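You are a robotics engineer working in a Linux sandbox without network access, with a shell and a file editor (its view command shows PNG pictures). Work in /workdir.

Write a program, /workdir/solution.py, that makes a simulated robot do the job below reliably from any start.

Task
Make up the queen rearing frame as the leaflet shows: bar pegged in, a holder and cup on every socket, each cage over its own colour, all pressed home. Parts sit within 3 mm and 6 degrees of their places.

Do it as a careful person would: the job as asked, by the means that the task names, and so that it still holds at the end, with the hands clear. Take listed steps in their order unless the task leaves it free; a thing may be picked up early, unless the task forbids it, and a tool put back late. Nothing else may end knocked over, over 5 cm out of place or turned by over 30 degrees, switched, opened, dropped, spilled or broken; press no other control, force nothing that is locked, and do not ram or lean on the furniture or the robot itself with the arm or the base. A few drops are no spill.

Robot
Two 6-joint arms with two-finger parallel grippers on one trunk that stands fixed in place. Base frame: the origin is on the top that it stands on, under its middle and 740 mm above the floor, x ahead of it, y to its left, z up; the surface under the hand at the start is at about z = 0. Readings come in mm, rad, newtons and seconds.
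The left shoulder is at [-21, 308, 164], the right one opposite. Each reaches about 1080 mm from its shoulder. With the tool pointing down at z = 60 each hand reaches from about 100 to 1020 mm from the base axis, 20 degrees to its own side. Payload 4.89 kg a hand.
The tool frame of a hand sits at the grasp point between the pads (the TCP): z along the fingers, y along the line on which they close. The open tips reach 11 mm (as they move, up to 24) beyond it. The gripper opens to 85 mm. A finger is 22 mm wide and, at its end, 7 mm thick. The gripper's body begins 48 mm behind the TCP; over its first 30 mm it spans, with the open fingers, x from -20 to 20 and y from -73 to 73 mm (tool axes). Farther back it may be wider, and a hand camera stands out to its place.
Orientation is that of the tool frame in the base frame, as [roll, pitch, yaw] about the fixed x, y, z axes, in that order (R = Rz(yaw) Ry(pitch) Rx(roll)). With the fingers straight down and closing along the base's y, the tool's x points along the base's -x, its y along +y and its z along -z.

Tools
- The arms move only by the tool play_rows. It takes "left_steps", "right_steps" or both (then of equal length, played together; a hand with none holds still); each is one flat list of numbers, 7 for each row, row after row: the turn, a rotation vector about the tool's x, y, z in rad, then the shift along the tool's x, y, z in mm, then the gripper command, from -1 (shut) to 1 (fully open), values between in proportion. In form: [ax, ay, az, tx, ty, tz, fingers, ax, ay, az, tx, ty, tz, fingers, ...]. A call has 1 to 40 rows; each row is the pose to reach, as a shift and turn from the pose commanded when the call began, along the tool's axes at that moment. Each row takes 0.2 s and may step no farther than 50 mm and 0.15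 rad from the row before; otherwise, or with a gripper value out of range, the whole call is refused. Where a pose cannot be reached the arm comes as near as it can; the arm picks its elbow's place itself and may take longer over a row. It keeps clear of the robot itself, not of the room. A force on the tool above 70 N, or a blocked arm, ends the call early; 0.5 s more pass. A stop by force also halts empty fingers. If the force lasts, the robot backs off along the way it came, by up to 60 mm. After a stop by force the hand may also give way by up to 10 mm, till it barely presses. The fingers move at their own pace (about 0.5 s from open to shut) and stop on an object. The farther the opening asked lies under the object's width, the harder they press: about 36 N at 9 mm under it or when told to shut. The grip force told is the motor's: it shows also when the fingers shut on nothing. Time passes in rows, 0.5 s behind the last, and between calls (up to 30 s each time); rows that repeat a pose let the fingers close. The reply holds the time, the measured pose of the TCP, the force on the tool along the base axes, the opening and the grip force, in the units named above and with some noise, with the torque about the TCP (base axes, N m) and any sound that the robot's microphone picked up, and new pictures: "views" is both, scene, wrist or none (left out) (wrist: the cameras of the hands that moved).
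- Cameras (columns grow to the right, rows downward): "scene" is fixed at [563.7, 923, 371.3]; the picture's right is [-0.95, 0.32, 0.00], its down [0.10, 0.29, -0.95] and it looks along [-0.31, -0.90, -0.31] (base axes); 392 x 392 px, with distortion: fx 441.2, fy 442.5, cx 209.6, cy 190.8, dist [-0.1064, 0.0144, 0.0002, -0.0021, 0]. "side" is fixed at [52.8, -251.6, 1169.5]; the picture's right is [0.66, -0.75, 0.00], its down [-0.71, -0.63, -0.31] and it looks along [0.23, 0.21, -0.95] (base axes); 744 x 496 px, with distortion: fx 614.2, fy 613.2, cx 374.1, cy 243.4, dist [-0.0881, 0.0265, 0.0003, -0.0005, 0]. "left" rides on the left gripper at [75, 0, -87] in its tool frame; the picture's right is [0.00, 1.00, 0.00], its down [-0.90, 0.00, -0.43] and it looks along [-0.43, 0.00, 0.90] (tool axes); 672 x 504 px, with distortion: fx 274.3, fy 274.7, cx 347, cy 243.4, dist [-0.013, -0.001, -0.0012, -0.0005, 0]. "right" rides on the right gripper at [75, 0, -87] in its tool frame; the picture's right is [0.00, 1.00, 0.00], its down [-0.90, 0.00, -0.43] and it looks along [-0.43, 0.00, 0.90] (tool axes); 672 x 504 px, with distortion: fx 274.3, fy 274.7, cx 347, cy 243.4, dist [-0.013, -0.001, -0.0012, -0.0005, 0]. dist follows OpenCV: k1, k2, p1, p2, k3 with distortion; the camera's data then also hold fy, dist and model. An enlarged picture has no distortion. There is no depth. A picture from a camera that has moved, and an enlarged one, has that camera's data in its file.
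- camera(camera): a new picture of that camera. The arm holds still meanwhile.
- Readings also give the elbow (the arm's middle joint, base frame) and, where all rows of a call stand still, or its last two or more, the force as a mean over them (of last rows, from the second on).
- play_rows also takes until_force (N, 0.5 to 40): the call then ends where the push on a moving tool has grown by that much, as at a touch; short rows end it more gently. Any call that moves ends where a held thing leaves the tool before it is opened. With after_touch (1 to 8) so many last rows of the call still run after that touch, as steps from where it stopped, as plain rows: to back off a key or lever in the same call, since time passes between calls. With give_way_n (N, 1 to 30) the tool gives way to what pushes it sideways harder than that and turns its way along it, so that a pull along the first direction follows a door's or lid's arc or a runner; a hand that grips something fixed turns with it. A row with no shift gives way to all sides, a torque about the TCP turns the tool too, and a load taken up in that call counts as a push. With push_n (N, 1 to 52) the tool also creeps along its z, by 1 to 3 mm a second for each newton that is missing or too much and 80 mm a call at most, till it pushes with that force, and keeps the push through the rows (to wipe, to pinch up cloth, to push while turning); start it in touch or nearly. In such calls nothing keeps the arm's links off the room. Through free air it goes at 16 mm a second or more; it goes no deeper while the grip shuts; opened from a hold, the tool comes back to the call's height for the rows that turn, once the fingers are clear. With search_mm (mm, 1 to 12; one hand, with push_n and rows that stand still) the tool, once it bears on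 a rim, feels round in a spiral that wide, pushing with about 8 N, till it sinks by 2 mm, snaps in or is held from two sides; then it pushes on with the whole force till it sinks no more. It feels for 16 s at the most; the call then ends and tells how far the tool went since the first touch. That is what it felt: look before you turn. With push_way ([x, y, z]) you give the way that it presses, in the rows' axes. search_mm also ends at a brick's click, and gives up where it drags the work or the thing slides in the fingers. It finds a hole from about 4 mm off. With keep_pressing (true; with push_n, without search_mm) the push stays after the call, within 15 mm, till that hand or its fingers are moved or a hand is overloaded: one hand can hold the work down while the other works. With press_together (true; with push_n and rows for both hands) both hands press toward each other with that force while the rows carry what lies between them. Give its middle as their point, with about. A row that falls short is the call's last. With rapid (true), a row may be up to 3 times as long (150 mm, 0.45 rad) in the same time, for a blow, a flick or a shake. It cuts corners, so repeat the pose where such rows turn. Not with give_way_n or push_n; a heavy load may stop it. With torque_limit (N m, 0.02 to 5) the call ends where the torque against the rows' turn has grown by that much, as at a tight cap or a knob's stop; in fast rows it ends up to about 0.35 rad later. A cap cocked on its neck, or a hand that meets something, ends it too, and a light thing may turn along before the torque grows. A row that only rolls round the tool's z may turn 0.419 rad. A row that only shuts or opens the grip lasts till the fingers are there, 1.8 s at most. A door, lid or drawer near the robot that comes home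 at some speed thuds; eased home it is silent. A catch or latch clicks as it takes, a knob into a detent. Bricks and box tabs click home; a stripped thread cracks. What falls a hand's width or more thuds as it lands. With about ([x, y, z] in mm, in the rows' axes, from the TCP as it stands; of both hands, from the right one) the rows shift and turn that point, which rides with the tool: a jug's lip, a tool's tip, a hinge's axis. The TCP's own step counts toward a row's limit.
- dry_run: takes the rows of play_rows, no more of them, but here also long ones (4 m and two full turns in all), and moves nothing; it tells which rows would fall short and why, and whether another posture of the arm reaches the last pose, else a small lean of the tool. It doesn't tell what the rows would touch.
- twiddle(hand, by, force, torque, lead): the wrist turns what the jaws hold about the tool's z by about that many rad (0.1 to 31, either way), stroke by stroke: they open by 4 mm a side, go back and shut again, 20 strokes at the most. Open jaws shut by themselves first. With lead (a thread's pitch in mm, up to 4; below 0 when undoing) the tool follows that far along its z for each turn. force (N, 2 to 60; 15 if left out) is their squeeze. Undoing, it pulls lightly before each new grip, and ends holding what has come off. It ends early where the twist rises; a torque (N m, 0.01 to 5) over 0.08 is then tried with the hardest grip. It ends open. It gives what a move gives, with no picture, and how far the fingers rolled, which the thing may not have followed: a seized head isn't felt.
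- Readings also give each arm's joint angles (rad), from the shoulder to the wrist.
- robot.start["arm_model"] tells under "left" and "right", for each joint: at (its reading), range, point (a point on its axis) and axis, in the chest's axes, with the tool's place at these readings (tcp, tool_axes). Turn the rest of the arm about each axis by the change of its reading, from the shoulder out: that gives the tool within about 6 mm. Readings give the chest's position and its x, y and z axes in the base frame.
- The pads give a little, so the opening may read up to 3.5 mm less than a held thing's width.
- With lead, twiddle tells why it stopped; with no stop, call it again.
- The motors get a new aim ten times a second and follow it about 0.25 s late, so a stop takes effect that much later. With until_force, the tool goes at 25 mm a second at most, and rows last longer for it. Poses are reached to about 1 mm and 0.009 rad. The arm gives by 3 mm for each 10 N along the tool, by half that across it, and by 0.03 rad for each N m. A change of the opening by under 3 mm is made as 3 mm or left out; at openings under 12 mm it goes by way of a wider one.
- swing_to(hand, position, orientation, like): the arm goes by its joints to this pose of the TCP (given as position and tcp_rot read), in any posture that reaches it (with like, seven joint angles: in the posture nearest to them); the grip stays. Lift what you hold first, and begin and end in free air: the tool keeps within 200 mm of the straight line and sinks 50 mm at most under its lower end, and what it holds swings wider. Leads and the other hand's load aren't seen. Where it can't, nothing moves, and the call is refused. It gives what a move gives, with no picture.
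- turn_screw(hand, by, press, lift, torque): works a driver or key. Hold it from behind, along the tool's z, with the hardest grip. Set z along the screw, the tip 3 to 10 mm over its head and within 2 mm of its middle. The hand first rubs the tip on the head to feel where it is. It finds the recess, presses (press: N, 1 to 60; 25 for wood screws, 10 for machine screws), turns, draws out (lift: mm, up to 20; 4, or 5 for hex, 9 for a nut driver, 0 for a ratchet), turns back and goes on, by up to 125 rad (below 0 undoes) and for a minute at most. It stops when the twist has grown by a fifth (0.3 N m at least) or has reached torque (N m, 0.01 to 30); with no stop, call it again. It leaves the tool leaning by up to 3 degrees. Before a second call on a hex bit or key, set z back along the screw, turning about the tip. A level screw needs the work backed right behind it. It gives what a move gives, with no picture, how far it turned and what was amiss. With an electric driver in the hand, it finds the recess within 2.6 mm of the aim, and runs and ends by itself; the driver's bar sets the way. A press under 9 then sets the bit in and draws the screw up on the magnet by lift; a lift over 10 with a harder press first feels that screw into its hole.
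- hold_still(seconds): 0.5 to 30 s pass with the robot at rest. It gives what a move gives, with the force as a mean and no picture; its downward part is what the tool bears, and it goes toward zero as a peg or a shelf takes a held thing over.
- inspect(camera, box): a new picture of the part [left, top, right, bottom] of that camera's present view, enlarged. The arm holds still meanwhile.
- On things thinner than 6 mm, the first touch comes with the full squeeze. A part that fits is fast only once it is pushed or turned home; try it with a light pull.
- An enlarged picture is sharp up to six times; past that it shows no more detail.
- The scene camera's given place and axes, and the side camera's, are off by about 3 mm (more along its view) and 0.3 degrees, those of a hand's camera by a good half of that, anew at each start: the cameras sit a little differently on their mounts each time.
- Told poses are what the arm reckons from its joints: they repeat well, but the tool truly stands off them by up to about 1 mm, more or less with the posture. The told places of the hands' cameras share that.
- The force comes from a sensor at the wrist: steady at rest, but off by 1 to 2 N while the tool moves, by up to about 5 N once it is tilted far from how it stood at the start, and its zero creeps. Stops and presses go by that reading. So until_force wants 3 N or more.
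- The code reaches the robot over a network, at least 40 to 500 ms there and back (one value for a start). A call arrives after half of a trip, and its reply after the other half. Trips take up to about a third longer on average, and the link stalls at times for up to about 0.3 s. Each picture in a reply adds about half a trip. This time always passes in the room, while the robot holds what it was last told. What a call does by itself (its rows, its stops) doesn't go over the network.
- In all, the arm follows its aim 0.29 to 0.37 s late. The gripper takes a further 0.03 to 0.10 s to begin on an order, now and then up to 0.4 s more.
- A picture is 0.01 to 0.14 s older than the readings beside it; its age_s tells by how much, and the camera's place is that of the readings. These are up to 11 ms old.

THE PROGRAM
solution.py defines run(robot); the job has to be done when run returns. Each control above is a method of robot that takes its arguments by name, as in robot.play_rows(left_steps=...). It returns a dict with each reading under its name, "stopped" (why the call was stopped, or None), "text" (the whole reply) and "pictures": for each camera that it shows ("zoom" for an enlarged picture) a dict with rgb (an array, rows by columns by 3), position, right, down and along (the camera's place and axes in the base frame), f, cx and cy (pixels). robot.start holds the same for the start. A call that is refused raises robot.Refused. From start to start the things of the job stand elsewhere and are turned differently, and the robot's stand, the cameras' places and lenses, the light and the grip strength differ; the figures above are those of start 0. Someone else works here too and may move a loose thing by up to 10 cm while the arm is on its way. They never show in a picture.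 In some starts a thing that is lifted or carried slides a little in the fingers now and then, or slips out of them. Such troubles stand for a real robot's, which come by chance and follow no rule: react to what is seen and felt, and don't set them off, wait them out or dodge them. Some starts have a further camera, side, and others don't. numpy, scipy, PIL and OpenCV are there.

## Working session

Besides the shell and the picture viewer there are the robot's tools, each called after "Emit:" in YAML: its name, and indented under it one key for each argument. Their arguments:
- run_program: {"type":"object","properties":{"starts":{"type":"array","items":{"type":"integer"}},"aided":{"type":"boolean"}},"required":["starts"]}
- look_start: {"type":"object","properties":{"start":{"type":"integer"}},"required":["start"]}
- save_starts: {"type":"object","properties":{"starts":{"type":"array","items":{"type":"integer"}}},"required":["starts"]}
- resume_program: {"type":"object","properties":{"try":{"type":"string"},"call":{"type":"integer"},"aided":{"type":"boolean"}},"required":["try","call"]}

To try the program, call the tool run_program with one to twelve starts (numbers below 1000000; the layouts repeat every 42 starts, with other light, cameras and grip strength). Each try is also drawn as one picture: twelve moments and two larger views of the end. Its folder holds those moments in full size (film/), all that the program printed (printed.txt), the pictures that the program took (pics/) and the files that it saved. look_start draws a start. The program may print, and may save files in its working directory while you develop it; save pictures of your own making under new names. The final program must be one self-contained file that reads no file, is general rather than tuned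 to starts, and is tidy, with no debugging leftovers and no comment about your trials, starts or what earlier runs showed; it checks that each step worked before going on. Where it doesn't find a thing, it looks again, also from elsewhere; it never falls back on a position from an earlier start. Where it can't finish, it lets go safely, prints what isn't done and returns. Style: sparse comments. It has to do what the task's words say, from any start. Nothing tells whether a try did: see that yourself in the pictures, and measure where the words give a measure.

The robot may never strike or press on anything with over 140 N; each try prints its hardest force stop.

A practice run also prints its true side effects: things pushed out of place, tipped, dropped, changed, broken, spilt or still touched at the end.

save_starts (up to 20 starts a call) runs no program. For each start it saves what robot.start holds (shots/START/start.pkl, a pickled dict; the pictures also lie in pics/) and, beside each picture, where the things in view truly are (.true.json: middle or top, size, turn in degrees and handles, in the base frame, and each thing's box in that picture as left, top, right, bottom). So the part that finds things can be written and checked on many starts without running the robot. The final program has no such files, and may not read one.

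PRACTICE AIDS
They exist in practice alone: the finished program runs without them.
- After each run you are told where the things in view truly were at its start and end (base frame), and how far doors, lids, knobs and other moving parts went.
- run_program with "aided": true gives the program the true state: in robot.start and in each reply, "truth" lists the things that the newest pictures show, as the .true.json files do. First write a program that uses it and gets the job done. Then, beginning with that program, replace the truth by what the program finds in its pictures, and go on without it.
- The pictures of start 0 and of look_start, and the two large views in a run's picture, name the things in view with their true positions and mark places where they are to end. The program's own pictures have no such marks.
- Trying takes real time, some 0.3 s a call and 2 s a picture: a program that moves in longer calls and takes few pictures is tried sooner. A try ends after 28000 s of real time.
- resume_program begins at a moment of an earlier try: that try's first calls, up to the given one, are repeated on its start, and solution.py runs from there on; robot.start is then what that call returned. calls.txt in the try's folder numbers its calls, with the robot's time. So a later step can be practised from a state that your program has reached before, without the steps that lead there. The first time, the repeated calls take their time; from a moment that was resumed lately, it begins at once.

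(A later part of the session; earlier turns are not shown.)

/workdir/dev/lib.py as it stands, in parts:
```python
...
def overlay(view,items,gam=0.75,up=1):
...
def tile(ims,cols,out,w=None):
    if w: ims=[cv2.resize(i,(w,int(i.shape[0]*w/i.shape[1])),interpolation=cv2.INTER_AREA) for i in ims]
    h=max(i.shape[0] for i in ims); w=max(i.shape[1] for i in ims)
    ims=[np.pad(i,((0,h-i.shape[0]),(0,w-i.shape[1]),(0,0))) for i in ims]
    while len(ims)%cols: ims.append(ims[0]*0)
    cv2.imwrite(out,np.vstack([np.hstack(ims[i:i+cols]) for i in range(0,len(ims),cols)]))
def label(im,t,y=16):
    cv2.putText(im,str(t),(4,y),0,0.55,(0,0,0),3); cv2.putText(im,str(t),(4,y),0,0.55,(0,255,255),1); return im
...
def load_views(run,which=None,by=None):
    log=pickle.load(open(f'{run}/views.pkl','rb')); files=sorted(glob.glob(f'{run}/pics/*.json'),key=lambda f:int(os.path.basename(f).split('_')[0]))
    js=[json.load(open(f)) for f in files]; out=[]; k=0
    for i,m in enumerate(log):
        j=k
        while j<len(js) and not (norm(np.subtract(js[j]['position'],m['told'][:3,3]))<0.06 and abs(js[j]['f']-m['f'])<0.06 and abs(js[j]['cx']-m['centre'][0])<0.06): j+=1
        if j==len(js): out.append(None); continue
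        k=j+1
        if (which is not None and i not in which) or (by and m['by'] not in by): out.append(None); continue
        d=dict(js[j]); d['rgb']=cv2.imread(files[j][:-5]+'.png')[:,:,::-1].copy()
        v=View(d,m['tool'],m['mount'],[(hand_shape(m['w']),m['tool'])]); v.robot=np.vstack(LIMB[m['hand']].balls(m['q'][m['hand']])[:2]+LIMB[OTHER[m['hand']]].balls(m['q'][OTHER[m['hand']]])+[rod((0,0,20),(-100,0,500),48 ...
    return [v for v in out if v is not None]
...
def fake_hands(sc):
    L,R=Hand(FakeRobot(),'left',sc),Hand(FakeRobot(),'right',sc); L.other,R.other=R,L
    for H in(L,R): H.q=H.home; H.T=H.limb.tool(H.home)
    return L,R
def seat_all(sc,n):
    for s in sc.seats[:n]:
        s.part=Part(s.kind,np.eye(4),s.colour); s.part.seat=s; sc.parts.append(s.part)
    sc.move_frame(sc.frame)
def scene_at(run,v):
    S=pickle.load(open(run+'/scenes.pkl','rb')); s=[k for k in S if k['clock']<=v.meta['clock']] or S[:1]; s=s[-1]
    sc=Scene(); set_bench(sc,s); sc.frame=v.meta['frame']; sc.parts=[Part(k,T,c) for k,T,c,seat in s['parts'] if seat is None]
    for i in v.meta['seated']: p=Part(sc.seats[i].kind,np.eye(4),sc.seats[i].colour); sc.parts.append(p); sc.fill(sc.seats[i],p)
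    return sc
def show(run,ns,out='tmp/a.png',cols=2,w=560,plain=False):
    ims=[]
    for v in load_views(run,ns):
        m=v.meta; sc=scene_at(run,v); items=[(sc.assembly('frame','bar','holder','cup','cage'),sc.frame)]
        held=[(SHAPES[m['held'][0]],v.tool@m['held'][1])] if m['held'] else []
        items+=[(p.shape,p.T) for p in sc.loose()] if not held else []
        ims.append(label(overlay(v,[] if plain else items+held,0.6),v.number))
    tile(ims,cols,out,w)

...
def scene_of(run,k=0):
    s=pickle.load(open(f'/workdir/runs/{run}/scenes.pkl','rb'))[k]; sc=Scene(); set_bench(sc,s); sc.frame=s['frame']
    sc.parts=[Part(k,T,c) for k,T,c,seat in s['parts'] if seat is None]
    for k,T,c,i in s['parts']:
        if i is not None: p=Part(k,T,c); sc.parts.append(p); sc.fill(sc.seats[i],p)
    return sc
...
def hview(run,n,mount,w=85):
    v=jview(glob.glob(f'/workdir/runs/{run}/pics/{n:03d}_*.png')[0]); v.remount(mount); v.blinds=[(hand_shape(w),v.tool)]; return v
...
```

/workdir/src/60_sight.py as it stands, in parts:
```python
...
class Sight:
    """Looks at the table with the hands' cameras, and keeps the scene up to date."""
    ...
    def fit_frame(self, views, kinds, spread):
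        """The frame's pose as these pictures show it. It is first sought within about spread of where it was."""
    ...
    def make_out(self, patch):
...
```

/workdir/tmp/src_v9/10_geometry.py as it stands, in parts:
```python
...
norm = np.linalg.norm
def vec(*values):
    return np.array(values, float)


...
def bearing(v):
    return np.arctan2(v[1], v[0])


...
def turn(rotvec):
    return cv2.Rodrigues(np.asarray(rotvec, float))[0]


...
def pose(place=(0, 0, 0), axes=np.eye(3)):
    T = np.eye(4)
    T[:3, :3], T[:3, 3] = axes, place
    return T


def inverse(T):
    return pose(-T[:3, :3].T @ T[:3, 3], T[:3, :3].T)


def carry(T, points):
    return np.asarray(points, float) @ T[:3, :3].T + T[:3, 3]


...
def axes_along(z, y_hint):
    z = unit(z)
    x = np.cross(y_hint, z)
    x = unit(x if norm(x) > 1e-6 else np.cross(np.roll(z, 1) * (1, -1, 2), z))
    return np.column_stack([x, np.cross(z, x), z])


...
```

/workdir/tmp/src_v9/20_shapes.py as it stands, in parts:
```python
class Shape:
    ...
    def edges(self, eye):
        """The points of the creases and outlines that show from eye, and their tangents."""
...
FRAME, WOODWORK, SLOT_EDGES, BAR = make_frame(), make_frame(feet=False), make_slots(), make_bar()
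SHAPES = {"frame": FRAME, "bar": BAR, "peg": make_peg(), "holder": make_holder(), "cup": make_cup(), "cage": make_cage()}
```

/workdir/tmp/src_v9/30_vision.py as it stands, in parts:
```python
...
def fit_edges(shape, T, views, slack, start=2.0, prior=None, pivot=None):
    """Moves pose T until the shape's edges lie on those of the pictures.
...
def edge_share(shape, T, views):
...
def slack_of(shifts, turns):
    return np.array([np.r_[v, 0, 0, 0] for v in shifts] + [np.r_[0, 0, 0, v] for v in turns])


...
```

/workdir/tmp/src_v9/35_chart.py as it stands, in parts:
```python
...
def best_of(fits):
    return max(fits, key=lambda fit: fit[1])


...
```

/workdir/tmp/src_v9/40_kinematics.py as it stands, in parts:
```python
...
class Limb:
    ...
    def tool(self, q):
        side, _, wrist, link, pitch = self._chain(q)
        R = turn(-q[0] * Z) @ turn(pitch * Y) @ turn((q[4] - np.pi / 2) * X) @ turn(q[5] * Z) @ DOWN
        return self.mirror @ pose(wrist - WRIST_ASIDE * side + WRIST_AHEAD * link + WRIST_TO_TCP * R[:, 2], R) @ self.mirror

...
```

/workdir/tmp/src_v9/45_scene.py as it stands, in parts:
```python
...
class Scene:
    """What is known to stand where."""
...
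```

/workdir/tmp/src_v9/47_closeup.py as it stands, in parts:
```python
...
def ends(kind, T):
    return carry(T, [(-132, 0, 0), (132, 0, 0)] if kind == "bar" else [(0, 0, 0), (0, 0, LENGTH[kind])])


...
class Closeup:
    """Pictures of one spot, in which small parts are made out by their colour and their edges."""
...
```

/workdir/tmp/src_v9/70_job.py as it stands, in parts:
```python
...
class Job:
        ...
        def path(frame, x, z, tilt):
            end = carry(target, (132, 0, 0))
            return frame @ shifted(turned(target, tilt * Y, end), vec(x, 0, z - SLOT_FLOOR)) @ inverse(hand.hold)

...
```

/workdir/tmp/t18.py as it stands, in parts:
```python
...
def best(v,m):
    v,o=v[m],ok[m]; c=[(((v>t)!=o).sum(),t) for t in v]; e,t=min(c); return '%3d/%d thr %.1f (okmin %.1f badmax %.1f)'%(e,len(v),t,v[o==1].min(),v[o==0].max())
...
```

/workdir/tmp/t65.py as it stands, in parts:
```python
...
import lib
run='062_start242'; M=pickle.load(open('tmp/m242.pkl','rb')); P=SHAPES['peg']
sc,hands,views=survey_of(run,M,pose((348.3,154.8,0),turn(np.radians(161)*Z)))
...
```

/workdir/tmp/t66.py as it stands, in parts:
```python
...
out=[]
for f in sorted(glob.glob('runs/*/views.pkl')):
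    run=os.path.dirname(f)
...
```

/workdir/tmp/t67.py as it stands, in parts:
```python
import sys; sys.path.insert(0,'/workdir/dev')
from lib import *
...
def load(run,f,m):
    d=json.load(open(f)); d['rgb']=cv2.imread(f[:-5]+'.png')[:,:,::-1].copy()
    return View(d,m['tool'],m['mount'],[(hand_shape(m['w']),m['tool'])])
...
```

```bash
cd /workdir && cat > tmp/t69.py <<'E'
import sys; sys.path.insert(0,'/workdir/dev')
from lib import *
import lib
run='062_start242'; M=pickle.load(open('tmp/m242.pkl','rb')); P=SHAPES['peg']
ims=[]; rng=np.random.default_rng(0)
sc=Scene(); sc.frame=pose((346,152,0),turn(np.radians(161)*Z)); seat_all(sc,1); si=Sight(sc,[])
for n in 354,359,380:
    v=hview(run,n,M['left'],13.5); fits=[]
    si.fit_frame([hview(run,n+1,M['left'],13.5),v],['frame','bar'],4.0)
    for k in range(400):
        a=rng.uniform(-0.9,0.9); R=turn(a*Y)@axes_along(X,Y)
        S=v.tool@pose(vec(rng.uniform(-16,-5),0,rng.uniform(18,31)),R)@pose(-50*Z)
        ac=v.tool[:3,1]
        T,s=fit_edges(P,S,[v],slack_of([3*v.tool[:3,0],3*v.tool[:3,2],0.3*ac],[0.15*ac]),2.0,pivot=vec(0,0,50)); fits.append((T,s*min(1,len(v.edges(P,T)[0])/130)))
    fits.sort(key=lambda f:-f[1])
    print(n,'frame',sc.frame[:3,3],np.degrees(bearing(sc.frame[:3,0])).round(1),'tool in frame',carry(inverse(sc.frame),v.tool[:3,3]))
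    for T,s in fits[:4]: print('    head',carry(inverse(v.tool)@T,(0,0,50)),'pitch',round(np.degrees(np.arcsin(-T[2,2])),1),'tip',carry(inverse(sc.frame),T[:3,3]),round(s,2),len(v.edges(P,T)[0]))
    ims.append(label(overlay(v,[(P,fits[0][0]),(FRAME,sc.frame)],0.5),n))
tile(ims,3,'tmp/a.png',580)
E
python3 tmp/t69.py
```

```text
354 frame [346.01 154.74   0.  ] 160.7 tool in frame [121.81 -78.23 128.96]
    head [-11.47  -0.71  23.54] pitch 6.9 tip [122.02 -17.14 111.42] 0.62 157
    head [-11.45  -0.71  23.51] pitch 6.9 tip [122.02 -17.16 111.42] 0.62 157
    head [-11.78  -0.71  23.93] pitch 7.1 tip [122.02 -16.85 111.21] 0.62 157
    head [-11.49  -0.71  23.58] pitch 6.8 tip [122.02 -17.1  111.27] 0.62 157
359 frame [345.6  155.27   0.  ] 160.8 tool in frame [121.45 -77.88  84.21]
    head [-13.84  -0.27  24.27] pitch 26.3 tip [121.82 -18.95  82.22] 0.77 140
    head [-13.83  -0.27  24.26] pitch 26.3 tip [121.82 -18.96  82.23] 0.77 140
    head [-13.9   -0.27  24.34] pitch 26.3 tip [121.82 -18.9   82.19] 0.77 140
    head [-13.92  -0.27  24.37] pitch 26.3 tip [121.82 -18.9   82.18] 0.77 140
380 frame [342.65 145.23   0.  ] 165.7 tool in frame [120.64 -52.08  83.9 ]
    head [-12.24  -0.27  18.88] pitch 44.8 tip [124.87  -4.67 100.13] 0.76 119
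    head [-12.36  -0.27  19.01] pitch 44.9 tip [124.87  -4.66 100.09] 0.76 119
    head [-12.3   -0.27  18.95] pitch 44.8 tip [124.87  -4.64 100.08] 0.76 119
    head [-12.4   -0.27  19.05] pitch 45.0 tip [124.87  -4.66 100.1 ] 0.76 119
```

View /workdir/tmp/a.png

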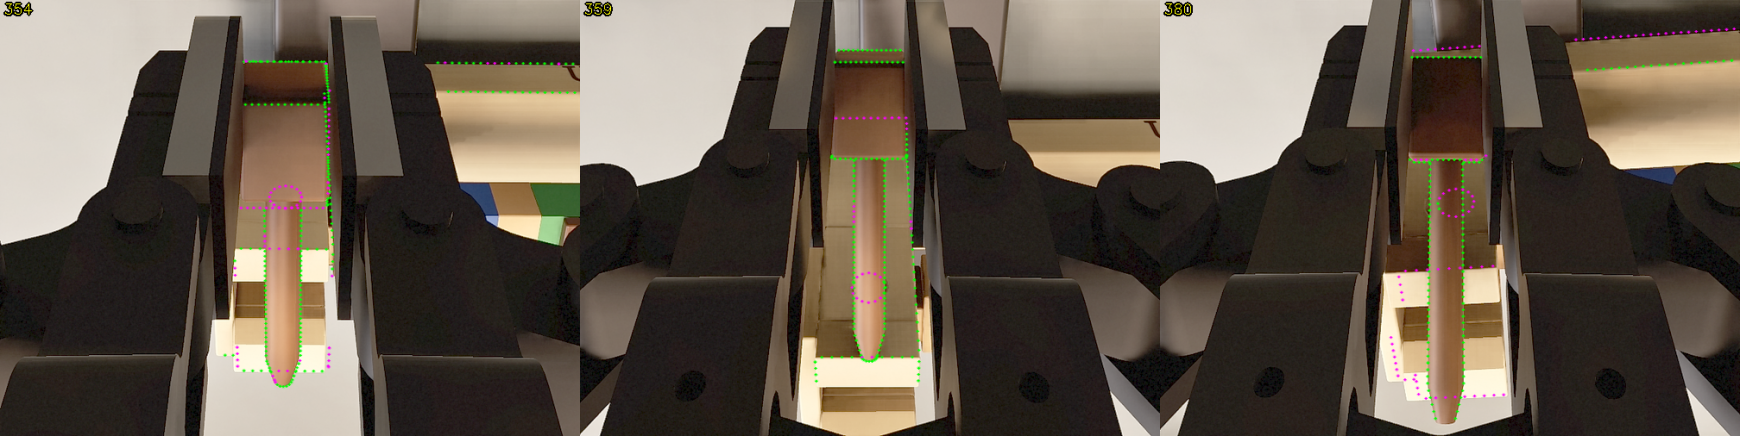

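```bash
cd /workdir && cat > tmp/t70.py <<'E'
import sys; sys.path.insert(0,'/workdir/dev')
from lib import *
import time
P=SHAPES['peg']; rng=np.random.default_rng(0); part=int(sys.argv[1]); N=0; bad=0; t0=time.time()
runs=[os.path.dirname(f) for f in sorted(glob.glob('runs/*/views.pkl')) if int(f[5:8]) in (48,49,53,56)]
for run in runs[part::2]:
    L=pickle.load(open(run+'/views.pkl','rb')); S=pickle.load(open(run+'/scenes.pkl','rb'))[0]; sc=scene_of(run[5:]); fake_hands(sc)
    pegs=[p for p in sc.parts if p.kind=='peg']; sc.parts=[p for p in sc.parts if p.kind=='bar']
    for p in pegs:
        def aimed(m):
            l=carry(inverse(m['told']),p.middle); px=m['centre']+m['f']*l[:2]/l[2]; return norm(px-(336,252))*l[2]/m['f']
        c=sorted((aimed(m)+aimed(L[i+1]),i) for i,m in enumerate(L[:-1]) if m['by']=='look' and m['clock']<=S['clock'])[0][1]
        vs=load_views(run,[c,c+1]); res=[]
        for k in range(3):
            near=carry(p.T,(0,0,36))*(1,1,0)+vec(*rng.normal(0,1.5,2),9); cl=Closeup(sc,vs,near); fits=[]
            for rise in 0,6,12:
                f=cl.make_out('peg','orange',near,22,rise)
                if rise==0 or f[1]>0.5: fits.append(f)
                if not 0.05<max(f[1] for f in fits)<0.55: break
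            res.append(max(fits,key=lambda f:f[1]*np.sqrt(max(f[3],0)))[:2])
        own=(p.T,edge_share(P,p.T,vs)); best=best_of(res+[own])
        err=[(round(norm(ends('peg',T)-ends('peg',best[0]),axis=1).max(),1) if T is not None else 99,round(s,2)) for T,s in res+[own]]
        N+=3; bad+=sum(e>2 for e,_ in err[:3])
        if max(e for e,_ in err)>2 or best[1]<0.6: print(run,p.middle,[(float(a),float(b)) for a,b in err],flush=True)
print(N,bad,time.time()-t0)
E
(python3 tmp/t70.py 0 > tmp/o0.txt & python3 tmp/t70.py 1 > tmp/o1.txt; wait); cat tmp/o0.txt tmp/o1.txt
```

```text
Traceback (most recent call last):
  File "/workdir/tmp/t70.py", line 17, in <module>
    f=cl.make_out('peg','orange',near,22,rise)
  File "/workdir/src/47_closeup.py", line 82, in make_out
    guesses, starts = self.guesses(kind, evidence, near, within + rise / 2, rise), []
                      ~~~~~~~~~~~~^^^^^^^^^^^^^^^^^^^^^^^^^^^^^^^^^^^^^^^^^^^^^^^
  File "/workdir/src/47_closeup.py", line 75, in guesses
    best = np.unravel_index(np.where(allowed, score, -1e9).argmax(), score.shape)
                                                                     ^^^^^^^^^^^
AttributeError: 'int' object has no attribute 'shape'
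Traceback (most recent call last):
  File "/workdir/tmp/t70.py", line 17, in <module>
    f=cl.make_out('peg','orange',near,22,rise)
  File "/workdir/src/47_closeup.py", line 82, in make_out
    guesses, starts = self.guesses(kind, evidence, near, within + rise / 2, rise), []
                      ~~~~~~~~~~~~^^^^^^^^^^^^^^^^^^^^^^^^^^^^^^^^^^^^^^^^^^^^^^^
  File "/workdir/src/47_closeup.py", line 75, in guesses
    best = np.unravel_index(np.where(allowed, score, -1e9).argmax(), score.shape)
                                                                     ^^^^^^^^^^^
AttributeError: 'int' object has no attribute 'shape'
```

```bash
cd /workdir && wc -l src/*.py && ls tmp | wc -l
```

```text
    96 src/10_geometry.py
   238 src/20_shapes.py
   140 src/30_vision.py
   109 src/35_chart.py
   156 src/40_kinematics.py
   287 src/45_scene.py
    97 src/47_closeup.py
   272 src/50_hand.py
   246 src/55_plan.py
   104 src/57_shove.py
   244 src/60_sight.py
   433 src/70_job.py
  2422 total
137
```

```bash
cd /workdir && cat src/70_job.py
```

```text
LIMIT_IN_FINGERS = {"bar": 6, "holder": 24, "cup": 7, "cage": 7}
TRIES = 9


class Job:
    """Fills the seats in the leaflet's order, and looks again whenever a step goes wrong."""

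    def __init__(self, robot):
        self.scene = Scene()
        self.hands = left, right = [Hand(robot, name, self.scene) for name in ("left", "right")]
        left.other, right.other = right, left
        self.sight = Sight(self.scene, self.hands)

    def work(self):
        self.survey()
        for _ in range(4):
            while seat := self.next_seat():
                seat.tries += 1
                log("SEAT", seat.name, seat.tries)
                try:
                    self.serve(seat)
                except Setback as trouble:
                    print(f"{seat.name}: {trouble}; looking again")
                    log("SETBACK", trouble)
                    self.recover(trouble)
            if self.inspect():
                return

    def next_seat(self):
        for seat in self.scene.seats:
            if not seat.part and seat.tries < TRIES and (seat.needs is None or seat.needs.part):
                return seat
        return None

    def survey(self):
        for _ in range(3):
            with contextlib.suppress(Setback):
                return self.sight.survey()
        return self.sight.survey()

    def serve(self, seat):
        """Puts a part in the seat, or else moves one to where it can be taken for that."""
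        wanted = lambda: [part for part in self.scene.loose() if (part.kind, part.colour) == (seat.kind, seat.colour)]
        if seat.doubtful and self.adopt(seat):
            return
        if not wanted():
            seat.tries += 1
            self.survey()
        cocked = [part for part in wanted() if norm(part.middle - self.scene.filling(seat).middle) < seat.depth + 10]
        parts = cocked or sorted(wanted(), key=lambda part: norm(part.middle - self.scene.frame[:3, 3]))
        shover = Shover(self.scene, self.hands, seat.tries)
        if not parts:
            if seat.kind == "cup" and seat.tries > 2 and (shove := next(shover.on_frame(), None)):
                self.shove(*shove)  # a cup can roll out of sight under the rail
            raise Setback("no such part is to be seen")
        part, hand, grasp, resting = self.choose(parts, seat)
        if hand is None:
            part = parts[seat.tries % len(parts)]
            shove = shover.freeing(part)
            for hindrances in [self.scene.bumps] + [hand.barred for hand in self.hands]:
                hindrances.clear()
            if shove:
                self.shove(*shove)
            raise PartLost(part, "lay where the fingers could not take it")
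        self.pick(hand, grasp, part, max(0.55 - 0.04 * seat.tries, SURE))
        if resting is None:
            self.fit(hand, seat)
        else:
            log("   staging to", resting[:3, 3], resting[:3, 2])
            self.set_down(hand, resting)

    def adopt(self, seat):
        """After a mishap at a seat, finds out whether the part has got into it all the same, and if so presses it home."""
        part = self.scene.filling(seat)
        if seat.kind != "peg" and self.standing(seat) is None:
            seat.doubtful = False
            self.sight.rescan(part.middle)
            return False
        self.scene.add(part)
        self.scene.fill(seat, part)
        self.settle(min(self.hands, key=lambda hand: hand.parked), seat, False)
        return True

    def choose(self, parts, seat):
        """The part, hand and grasp to go on with, and where to lay the part down if it cannot go straight to the seat."""
        least, best = np.inf, (None,) * 4
        for part in parts:
            if least > 6:
                cost, hand, grasp = Planner(self.scene, part).direct(self.hands, seat)
                log("    direct", cost)
                if cost + 4 * part.troubles < least:
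                    least, best = cost + 4 * part.troubles, (part, hand, grasp, None)
        for part in parts:
            if least > 13:
                cost, *plan = Planner(self.scene, part).staging(self.hands, seat)
                log("    staging", cost)
                if cost + 2 < least:
                    least, best = cost + 2, (part, *plan)
        return best

    def shove(self, hand, T, by, of_frame, opening, shut):
        log("   SHOVE", hand.name, T[:3, 3], T[:3, 2], by, of_frame, opening)
        way, up, entry, gone = unit(by), -T[:3, 2], shifted(T, by * (opening > 0)), 0
        hand.other.park()
        hand.travel(shifted(entry, 50 * up), opening)
        if not hand.line(entry, 8, until_force=5):
            if opening and not hand.line(T, 1.5, until_force=5):
                hand.rest(shut)
            log("     shut", hand.width, hand.force, hand.T[:3, 3] - T[:3, 3])
            hand.line(shifted(T, by), 3, until_force=12 if of_frame else 5)
            log("     gone", hand.width, hand.force, hand.T[:3, 3] - T[:3, 3])
            gone = max((hand.T - T)[:3, 3] @ way - RUN_UP, 0)
            hand.rest(opening)
        hand.line(shifted(hand.T, 50 * up - 2 * way), 12)
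        if of_frame:
            self.scene.move_frame(shifted(self.scene.frame, gone * way))
            self.scene.frame_shoved += gone * way
        self.sight.check_frame()

    def pick(self, hand, grasp, part, least_share):
        log("   pick", part, part.middle, part.T[:3, 2], hand.name, "tool", grasp.T[:3, 2], "hold", grasp.hold[:3, 2], grasp.hold[:3, 3], "open", grasp.opening - grasp.width, "short", grasp.short)
        part.troubles += 1
        on_part = inverse(part.T) @ grasp.T
        hand.other.park()
        hand.travel(shifted(grasp.T, 60 * grasp.up), grasp.opening)
        for height, play in (14, 8), (0, 3):
            moved = self.sight.follow(hand, part, least_share - 0.08 * (height == 0))
            grasp.T = part.T @ on_part
            if moved > play or Planner(self.scene, part, 0.7).finger_cost(grasp.T, grasp.width, grasp.opening)[0] == np.inf:
                raise Setback(f"the {part} lies a little differently")
            try:
                hand.approach(shifted(grasp.T, height * grasp.up), 8 if height else 2)
            except Touched:
                tips = carry(hand.T, [(0, side * (hand.width + 7) / 2, tip_reach(hand.width)) for side in (1, -1)])
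                self.scene.bumps += [drum(np.eye(4), 3, 0, tip[2], tip[:2]) for tip in tips]
                raise
        miss = carry(inverse(hand.T), grasp.T[:3, 3]) * (1, 0, 1)
        hand.rest(max(grasp.width - SQUEEZE[part.kind], 0))
        hand.rest()
        log("    grip", miss, hand.width, hand.force)
        if abs(hand.width - grasp.width + 0.3) > 2:
            hand.rest(grasp.opening)
            raise PartLost(part)
        hand.held, hand.hold, hand.grasp = part, shifted(grasp.hold, miss), grasp
        self.scene.bumps.clear()
        if hand.line(shifted(hand.T, 70 * grasp.up), 20):
            raise Setback(f"the {part} does not come up")

    def let_go(self, hand, up):
        part, hand.held = hand.held, None
        part.T = hand.T @ hand.hold
        hand.rest(hand.grasp.width + 2 * LEEWAY)
        hand.line(shifted(hand.T, 55 * up), 12)
        return part

    def set_down(self, hand, T, up=None):
        """Lays the held part down with the tool at T, and finds how it has come to lie."""
        up = upward(T) if up is None else up
        hand.travel(shifted(T, 50 * up))
        hand.line(shifted(T, 10 * up), 8, until_force=5)
        zero = hand.rest()
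        hand.push(-up, (hand.T - T)[:3, 3] @ up + 1.5, 2.0, zero, 2.0)
        part = self.let_go(hand, up)
        self.scene.forget(part)
        self.sight.rescan(part.middle)

    def fit(self, hand, seat):
        """Brings the held part to its seat, puts it in and presses it home."""
        target = self.aim(hand, seat)
        hand.snapped, seat.doubtful = False, True
        {"bar": self.lower_bar, "peg": self.slide_peg}.get(seat.kind, self.plug_in)(hand, seat, target)
        self.scene.fill(seat, self.let_go(hand, upward(hand.T)))
        self.settle(hand, seat, hand.snapped)

    def settle(self, hand, seat, snapped):
        """Gets a part that stands in its seat fully home; if that fails, the seat counts as open again."""
        try:
            self.drive_peg(seat) if seat.kind == "peg" else self.press(hand, seat, snapped)
        except Setback as trouble:
            seat.doubtful = not isinstance(trouble, PartLost)
            self.scene.forget(seat.part)
            raise

    def aim(self, hand, seat):
        """Hovers high over the seat and checks the hold. Gives the pose on the frame that the part is to take."""
        scene, part = self.scene, hand.held
        for _ in range(3):
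            _, T = Planner(scene, part, 0.7).seating(hand, hand.hold, hand.grasp, seat)
            if T is None:
                break
            target, frame = inverse(scene.frame) @ T @ hand.hold, scene.frame
            aside = -50 * np.sign(frame[0, 1]) * frame[:3, 1] * (seat.kind == "bar")
            hand.travel(shifted(self.tool_for(hand, frame, target, seat, seat.depth + 5), 45 * Z + aside))
            view = hand.view(carry(hand.T @ hand.hold, (0, 0, LENGTH.get(part.kind, 0) / 2)), LENGTH.get(part.kind, 300) + 35)
            slid = self.sight.in_hand(hand, view)
            self.sight.frame_past(hand, view, ["frame", "bar"], 3.0, True)
            if slid < 1.5 and apart(frame, scene.frame)[0] < 4:
                return target
        raise Setback(f"the {part} sits badly in the fingers")

    def tool_for(self, hand, frame, target, seat, short):
        return frame @ shifted(target, (short - hand.grasp.short) * seat.out) @ inverse(hand.hold)

    def sight_in(self, hand, seat, check_hold=True):
        """Looks at the held part and its seat together. Gives the frame's pose as this hand sees it."""
        span = {"bar": 330, "peg": 120, "cage": 130}.get(seat.kind, 90)
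        view = hand.view(carry(hand.T @ hand.hold, (0, 0, LENGTH.get(seat.kind, 0) / 4)), span)
        if check_hold:
            self.sight.in_hand(hand, view)
        if seat.kind == "bar":
            return self.scene.frame
        if seat.kind == "peg":
            return self.sight.frame_past(hand, view, ["frame", "bar"], 2.1, True)
        return self.sight.frame_past(hand, view, ["bar", "holder", "cup"], 1.0, False)

    def lower_bar(self, hand, seat, target):
        """The bar is as long as its gap, so one end goes in first and is set against its wall before the other follows."""
        def path(frame, x, z, tilt):
            end = carry(target, (132, 0, 0))
            return frame @ shifted(turned(target, tilt * Y, end), vec(x, 0, z - SLOT_FLOOR)) @ inverse(hand.hold)

        hand.line(path(self.scene.frame, -2.5, POST_TOP + 30, 0.05), 15)
        hand.approach(path(self.scene.frame, -2.5, POST_TOP + 5, 0.05), 8)
        frame = self.sight_in(hand, seat)
        hand.approach(path(frame, -2.5, POST_TOP + 3, 0.05))
        zero = hand.rest()
        try:
            for x, tilt in ((-2.5, 0.05), (1.5, 0.05), (1.5, 0), (0.9, 0)):
                if hand.line(path(frame, x, 72, tilt), 1.5, until_force=9):
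                    raise Setback("the bar catches on a post")
                log("      bar", hand.rest() - zero, hand.T[:3, 3] - path(frame, x, 72, tilt)[:3, 3])
            home = path(frame, 0.9, SLOT_FLOOR, 0)
            place, _ = hand.push(-Z, hand.T[2, 3] - home[2, 3] + 1, LIMIT_IN_FINGERS["bar"], zero, 4.0)
            if place[2] - home[2, 3] > 5:
                raise Setback("the bar sticks in the slots")
        except Setback:
            hand.line(shifted(hand.T, 45 * Z), 8)
            raise

    def slide_peg(self, hand, seat, target):
        """The frame slides at a light push, so the peg goes in by short steps and its way is judged from pictures."""
        frame, outside = self.scene.frame, seat.depth + 4
        out = lambda: frame[:3, :3] @ seat.out
        place = lambda short: self.tool_for(hand, frame, target, seat, short)
        left = lambda: (hand.T - place(0))[:3, 3] @ out()
        hand.approach(place(outside), 8)
        for lift in (0, -1.5, 1.5, -3, 3):
            frame = self.sight_in(hand, seat)
            hand.approach(shifted(place(outside), lift * Z), 3)
            zero = hand.rest()
            try:
                for _ in range(4):
                    hand.push(-out(), left() + 1.2, 2.2, zero, 3.5)
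                    frame = self.sight_in(hand, seat, False)
                    log("    peg short", left(), lift)
                    if not 1.0 < left() < seat.depth - 8:
                        break
                    hand.approach(shifted(place(left()), (hand.T - place(0))[2, 3] * Z), 3)
            except Setback as trouble:
                print(f"{seat.name}: {trouble}")
            if left() < 5:
                return
            hand.line(shifted(hand.T, (outside - left()) * out()), 4, until_force=15)
        raise Setback("the peg does not go through its holes")

    def drive_peg(self, seat):
        """Works on a peg in its holes till it is seen to be home with its head square."""
        stops = seat.stops
        for limit in (2.2, 2.2, 2.8, 4, 4, None):
            off = self.standing(seat)
            if seat.is_home(off) or off is None and seat.stops > stops:
                return
            if limit:
                self.pinch_peg(seat, 8 if off is None else off[2, 3], 0 if seat.is_deep(off) else limit)
        raise Setback("the peg is not home")

    def pinch_peg(self, seat, short, limit):
        """Takes a peg by its head, which turns it square, and pushes it with up to limit N."""
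        part, out = seat.part, seat.part.T[:3, 2]
        part.T = shifted(self.scene.frame @ seat.T, short * out)
        _, hand, grasp = Planner(self.scene, part).taking(self.hands, seat)
        if hand is None:
            raise Setback("there is no room to take the peg")
        hand.other.park()
        hand.travel(shifted(grasp.T, 45 * grasp.up), grasp.opening)
        hand.approach(grasp.T, 8)
        zero = hand.rest()
        hand.rest(grasp.width - SQUEEZE["peg"])
        hand.rest()
        gripped = hand.width > grasp.width - 2.5
        seat.pinches += 1
        if gripped and limit and hand.push(-out, short + 1.5, limit, zero, 2.0)[1] > 2:
            seat.stops += 1
        log("   PINCH", hand.name, round(short, 1), limit, grasp.T[:3, 2], grasp.opening, hand.width, seat.stops)
        hand.rest(grasp.opening)
        hand.line(shifted(hand.T, 45 * grasp.up), 8)
        if not gripped:
            raise PartLost(part, "is not in its place")

    def plug_in(self, hand, seat, target):
        """Sets a holder, cup or cage on its mate, and tries a little to the sides if it stands on the rim."""
        frame, short = self.scene.frame, hand.grasp.short
        hand.approach(self.tool_for(hand, frame, target, seat, seat.depth + 5), 8)
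        for ahead, aside in (0, 0), (1.6, 0), (-1.6, 0), (0, 1.6), (0, -1.6):
            frame = self.sight_in(hand, seat)
            sideways = hand.T[:3, 1] * (1, 1, 0)
            home = shifted(self.tool_for(hand, frame, target, seat, 0), aside * sideways + ahead * np.cross(sideways, Z))
            hand.approach(shifted(home, (seat.depth + 2.5) * Z))
            zero = hand.rest()
            if seat.depth > 10 and not hand.line(shifted(home, 6 * Z), 2.5, until_force=5):
                hand.rest()
            place, _ = hand.push(-Z, hand.T[2, 3] - home[2, 3] - short + 0.5, LIMIT_IN_FINGERS[seat.kind], zero, drift=2.0)
            log("    plug", place - home[:3, 3], _)
            if hand.snapped or place[2] - home[2, 3] < 4.5:
                return
            hand.line(shifted(home, (seat.depth + 5) * Z), 5)
        raise Setback(f"the {hand.held} does not go in")

    def poise(self, hand, seat, point):
        """Brings shut fingertips over a point of the frame, this hand's if it can. Gives the hand and its pose at the point."""
        for hand in hand, hand.other:
            T = Planner(self.scene, seat.part).pressing(hand, point)
            if T is not None:
                hand.other.park()
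                hand.travel(shifted(T, 40 * Z), 0)
                return hand, T
        raise Setback("there is no room to press")

    def press(self, hand, seat, snapped):
        """Presses a part home with the shut fingertips, which also tells its height."""
        scene, part = self.scene, seat.part
        top = carry(seat.T, (0, 0, LENGTH.get(part.kind, SOCKET_TOP)))
        hand, T = self.poise(hand, seat, carry(scene.frame, top))
        view = hand.view(part.middle, 330 if part.kind == "bar" else LENGTH[part.kind] + 90)
        frame = self.sight.fit_frame([view], ["frame"] if part.kind == "bar" else ["bar"], 2.1 if part.kind == "bar" else 1.0)
        if self.sight.stands(seat, [view], frame) is None:
            if self.standing(seat) is None:
                raise PartLost(part, "is not in its place")
            hand, T = self.poise(hand, seat, carry(scene.frame, top))
        T = pose(carry(frame, top) + tip_reach(0) * Z, T[:3, :3])
        hand.approach(shifted(T, 9 * Z), 8)
        zero = hand.rest()
        for limit in (12,) if part.kind == "bar" else (48, 58):
            hand.snapped = snapped
            place, load = hand.push(-Z, hand.T[2, 3] - T[2, 3] + 3, limit, zero, 4.0)
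            height, snapped = place[2] - T[2, 3], hand.snapped
            log("    PRESS", part.kind, round(height, 1), round(load, 1), "snap" * snapped)
            if snapped or load < 5 or part.kind == "cup" and height < 1.5:
                break
        hand.line(shifted(T, 40 * Z), 12)
        if load < 5 or height > 2.2:
            raise Setback(f"the {part} is not home")

    def standing(self, seat):
        """Looks at a seat, from two sides if need be. Gives the pose of a part in it, reckoned from home, or None."""
        across, middle, seen = bearing(self.scene.frame[:3, 1]), self.scene.filling(seat).middle, []
        looks = ([(0, None), (0.8, across)], [(0.4, across + 1)]) if seat.kind == "peg" else ([(0.8, across)], [(0.5, across + np.pi)])
        for ways in looks:
            views = [view for slant, azimuth in ways if (view := self.sight.look(middle, slant, LENGTH.get(seat.kind, 220) + 80, azimuth))]
            if views:
                frame = self.sight.fit_frame(views, ["frame"] if seat.kind in ("bar", "peg") else ["frame", "bar"], 2.1)
                off = self.sight.stands(seat, views, frame)
                if off is not None:
                    return off
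            seen += views
        if seat.kind not in ("bar", "peg"):
            self.sight.find_cocked(seat, seen)
        return None

    def inspect(self):
        """Goes over the finished frame and presses home what is not. Tells whether all was in place."""
        good = True
        for seat in reversed(self.scene.seats):
            try:
                if seat.part and seat.kind in ("peg", "cage") and not seat.is_home(self.standing(seat)):
                    good = False
                    self.settle(min(self.hands, key=lambda hand: hand.parked), seat, False)
            except Setback as trouble:
                good = False
                print(f"{seat.name}: {trouble}; looking again")
                log("SETBACK", trouble)
                self.recover(trouble)
        return good

    def recover(self, trouble):
        """Gets the hands clear and empty, and brings the scene up to date."""
        for _ in range(3):
            try:
                for hand in self.hands:
                    self.clear(hand)
                if isinstance(trouble, PartLost):
                    self.scene.forget(trouble.part)
                    self.sight.rescan(trouble.part.middle)
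                elif isinstance(trouble, FrameLost):
                    self.survey()
                return
            except Setback as more:
                log("RECOVERY SETBACK", more)
                trouble = more if isinstance(more, FrameLost) else trouble

    def clear(self, hand):
        part, where = hand.held, hand.T[:3, 3]
        if part and hand.width < hand.grasp.width - 2.5:
            hand.held = None
            self.scene.forget(part)
        if hand.travel_room(hand.q, self.scene.obstacles(without=[hand.held]), hand.other.q) < 15 and hand.T[2, 3] < 200:
            if hand.line(shifted(hand.T, 55 * Z), 10, until_force=5 if hand.held else 15) and hand.held:
                self.scene.forget(self.let_go(hand, Z))
        if hand.held:
            self.set_down(hand, hand.grasp.T, hand.grasp.up)
        elif part:
            self.sight.rescan(where)

    def leave(self):
        """Lays down what is still held, parks the arms and tells what is not done."""
        for step in (self.clear, Hand.park, Hand.park):
            for hand in self.hands:
                try:
                    step(hand)
                except Setback as trouble:
                    print(trouble)
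        missing = [seat.name for seat in self.scene.seats if not seat.part]
        print("Not done: " + ", ".join(missing) if missing else "The frame is made up.")


def run(robot):
    job = Job(robot)
    try:
        job.work()
    except Setback as trouble:
        print(f"Giving up: {trouble}")
    finally:
        job.leave()
```

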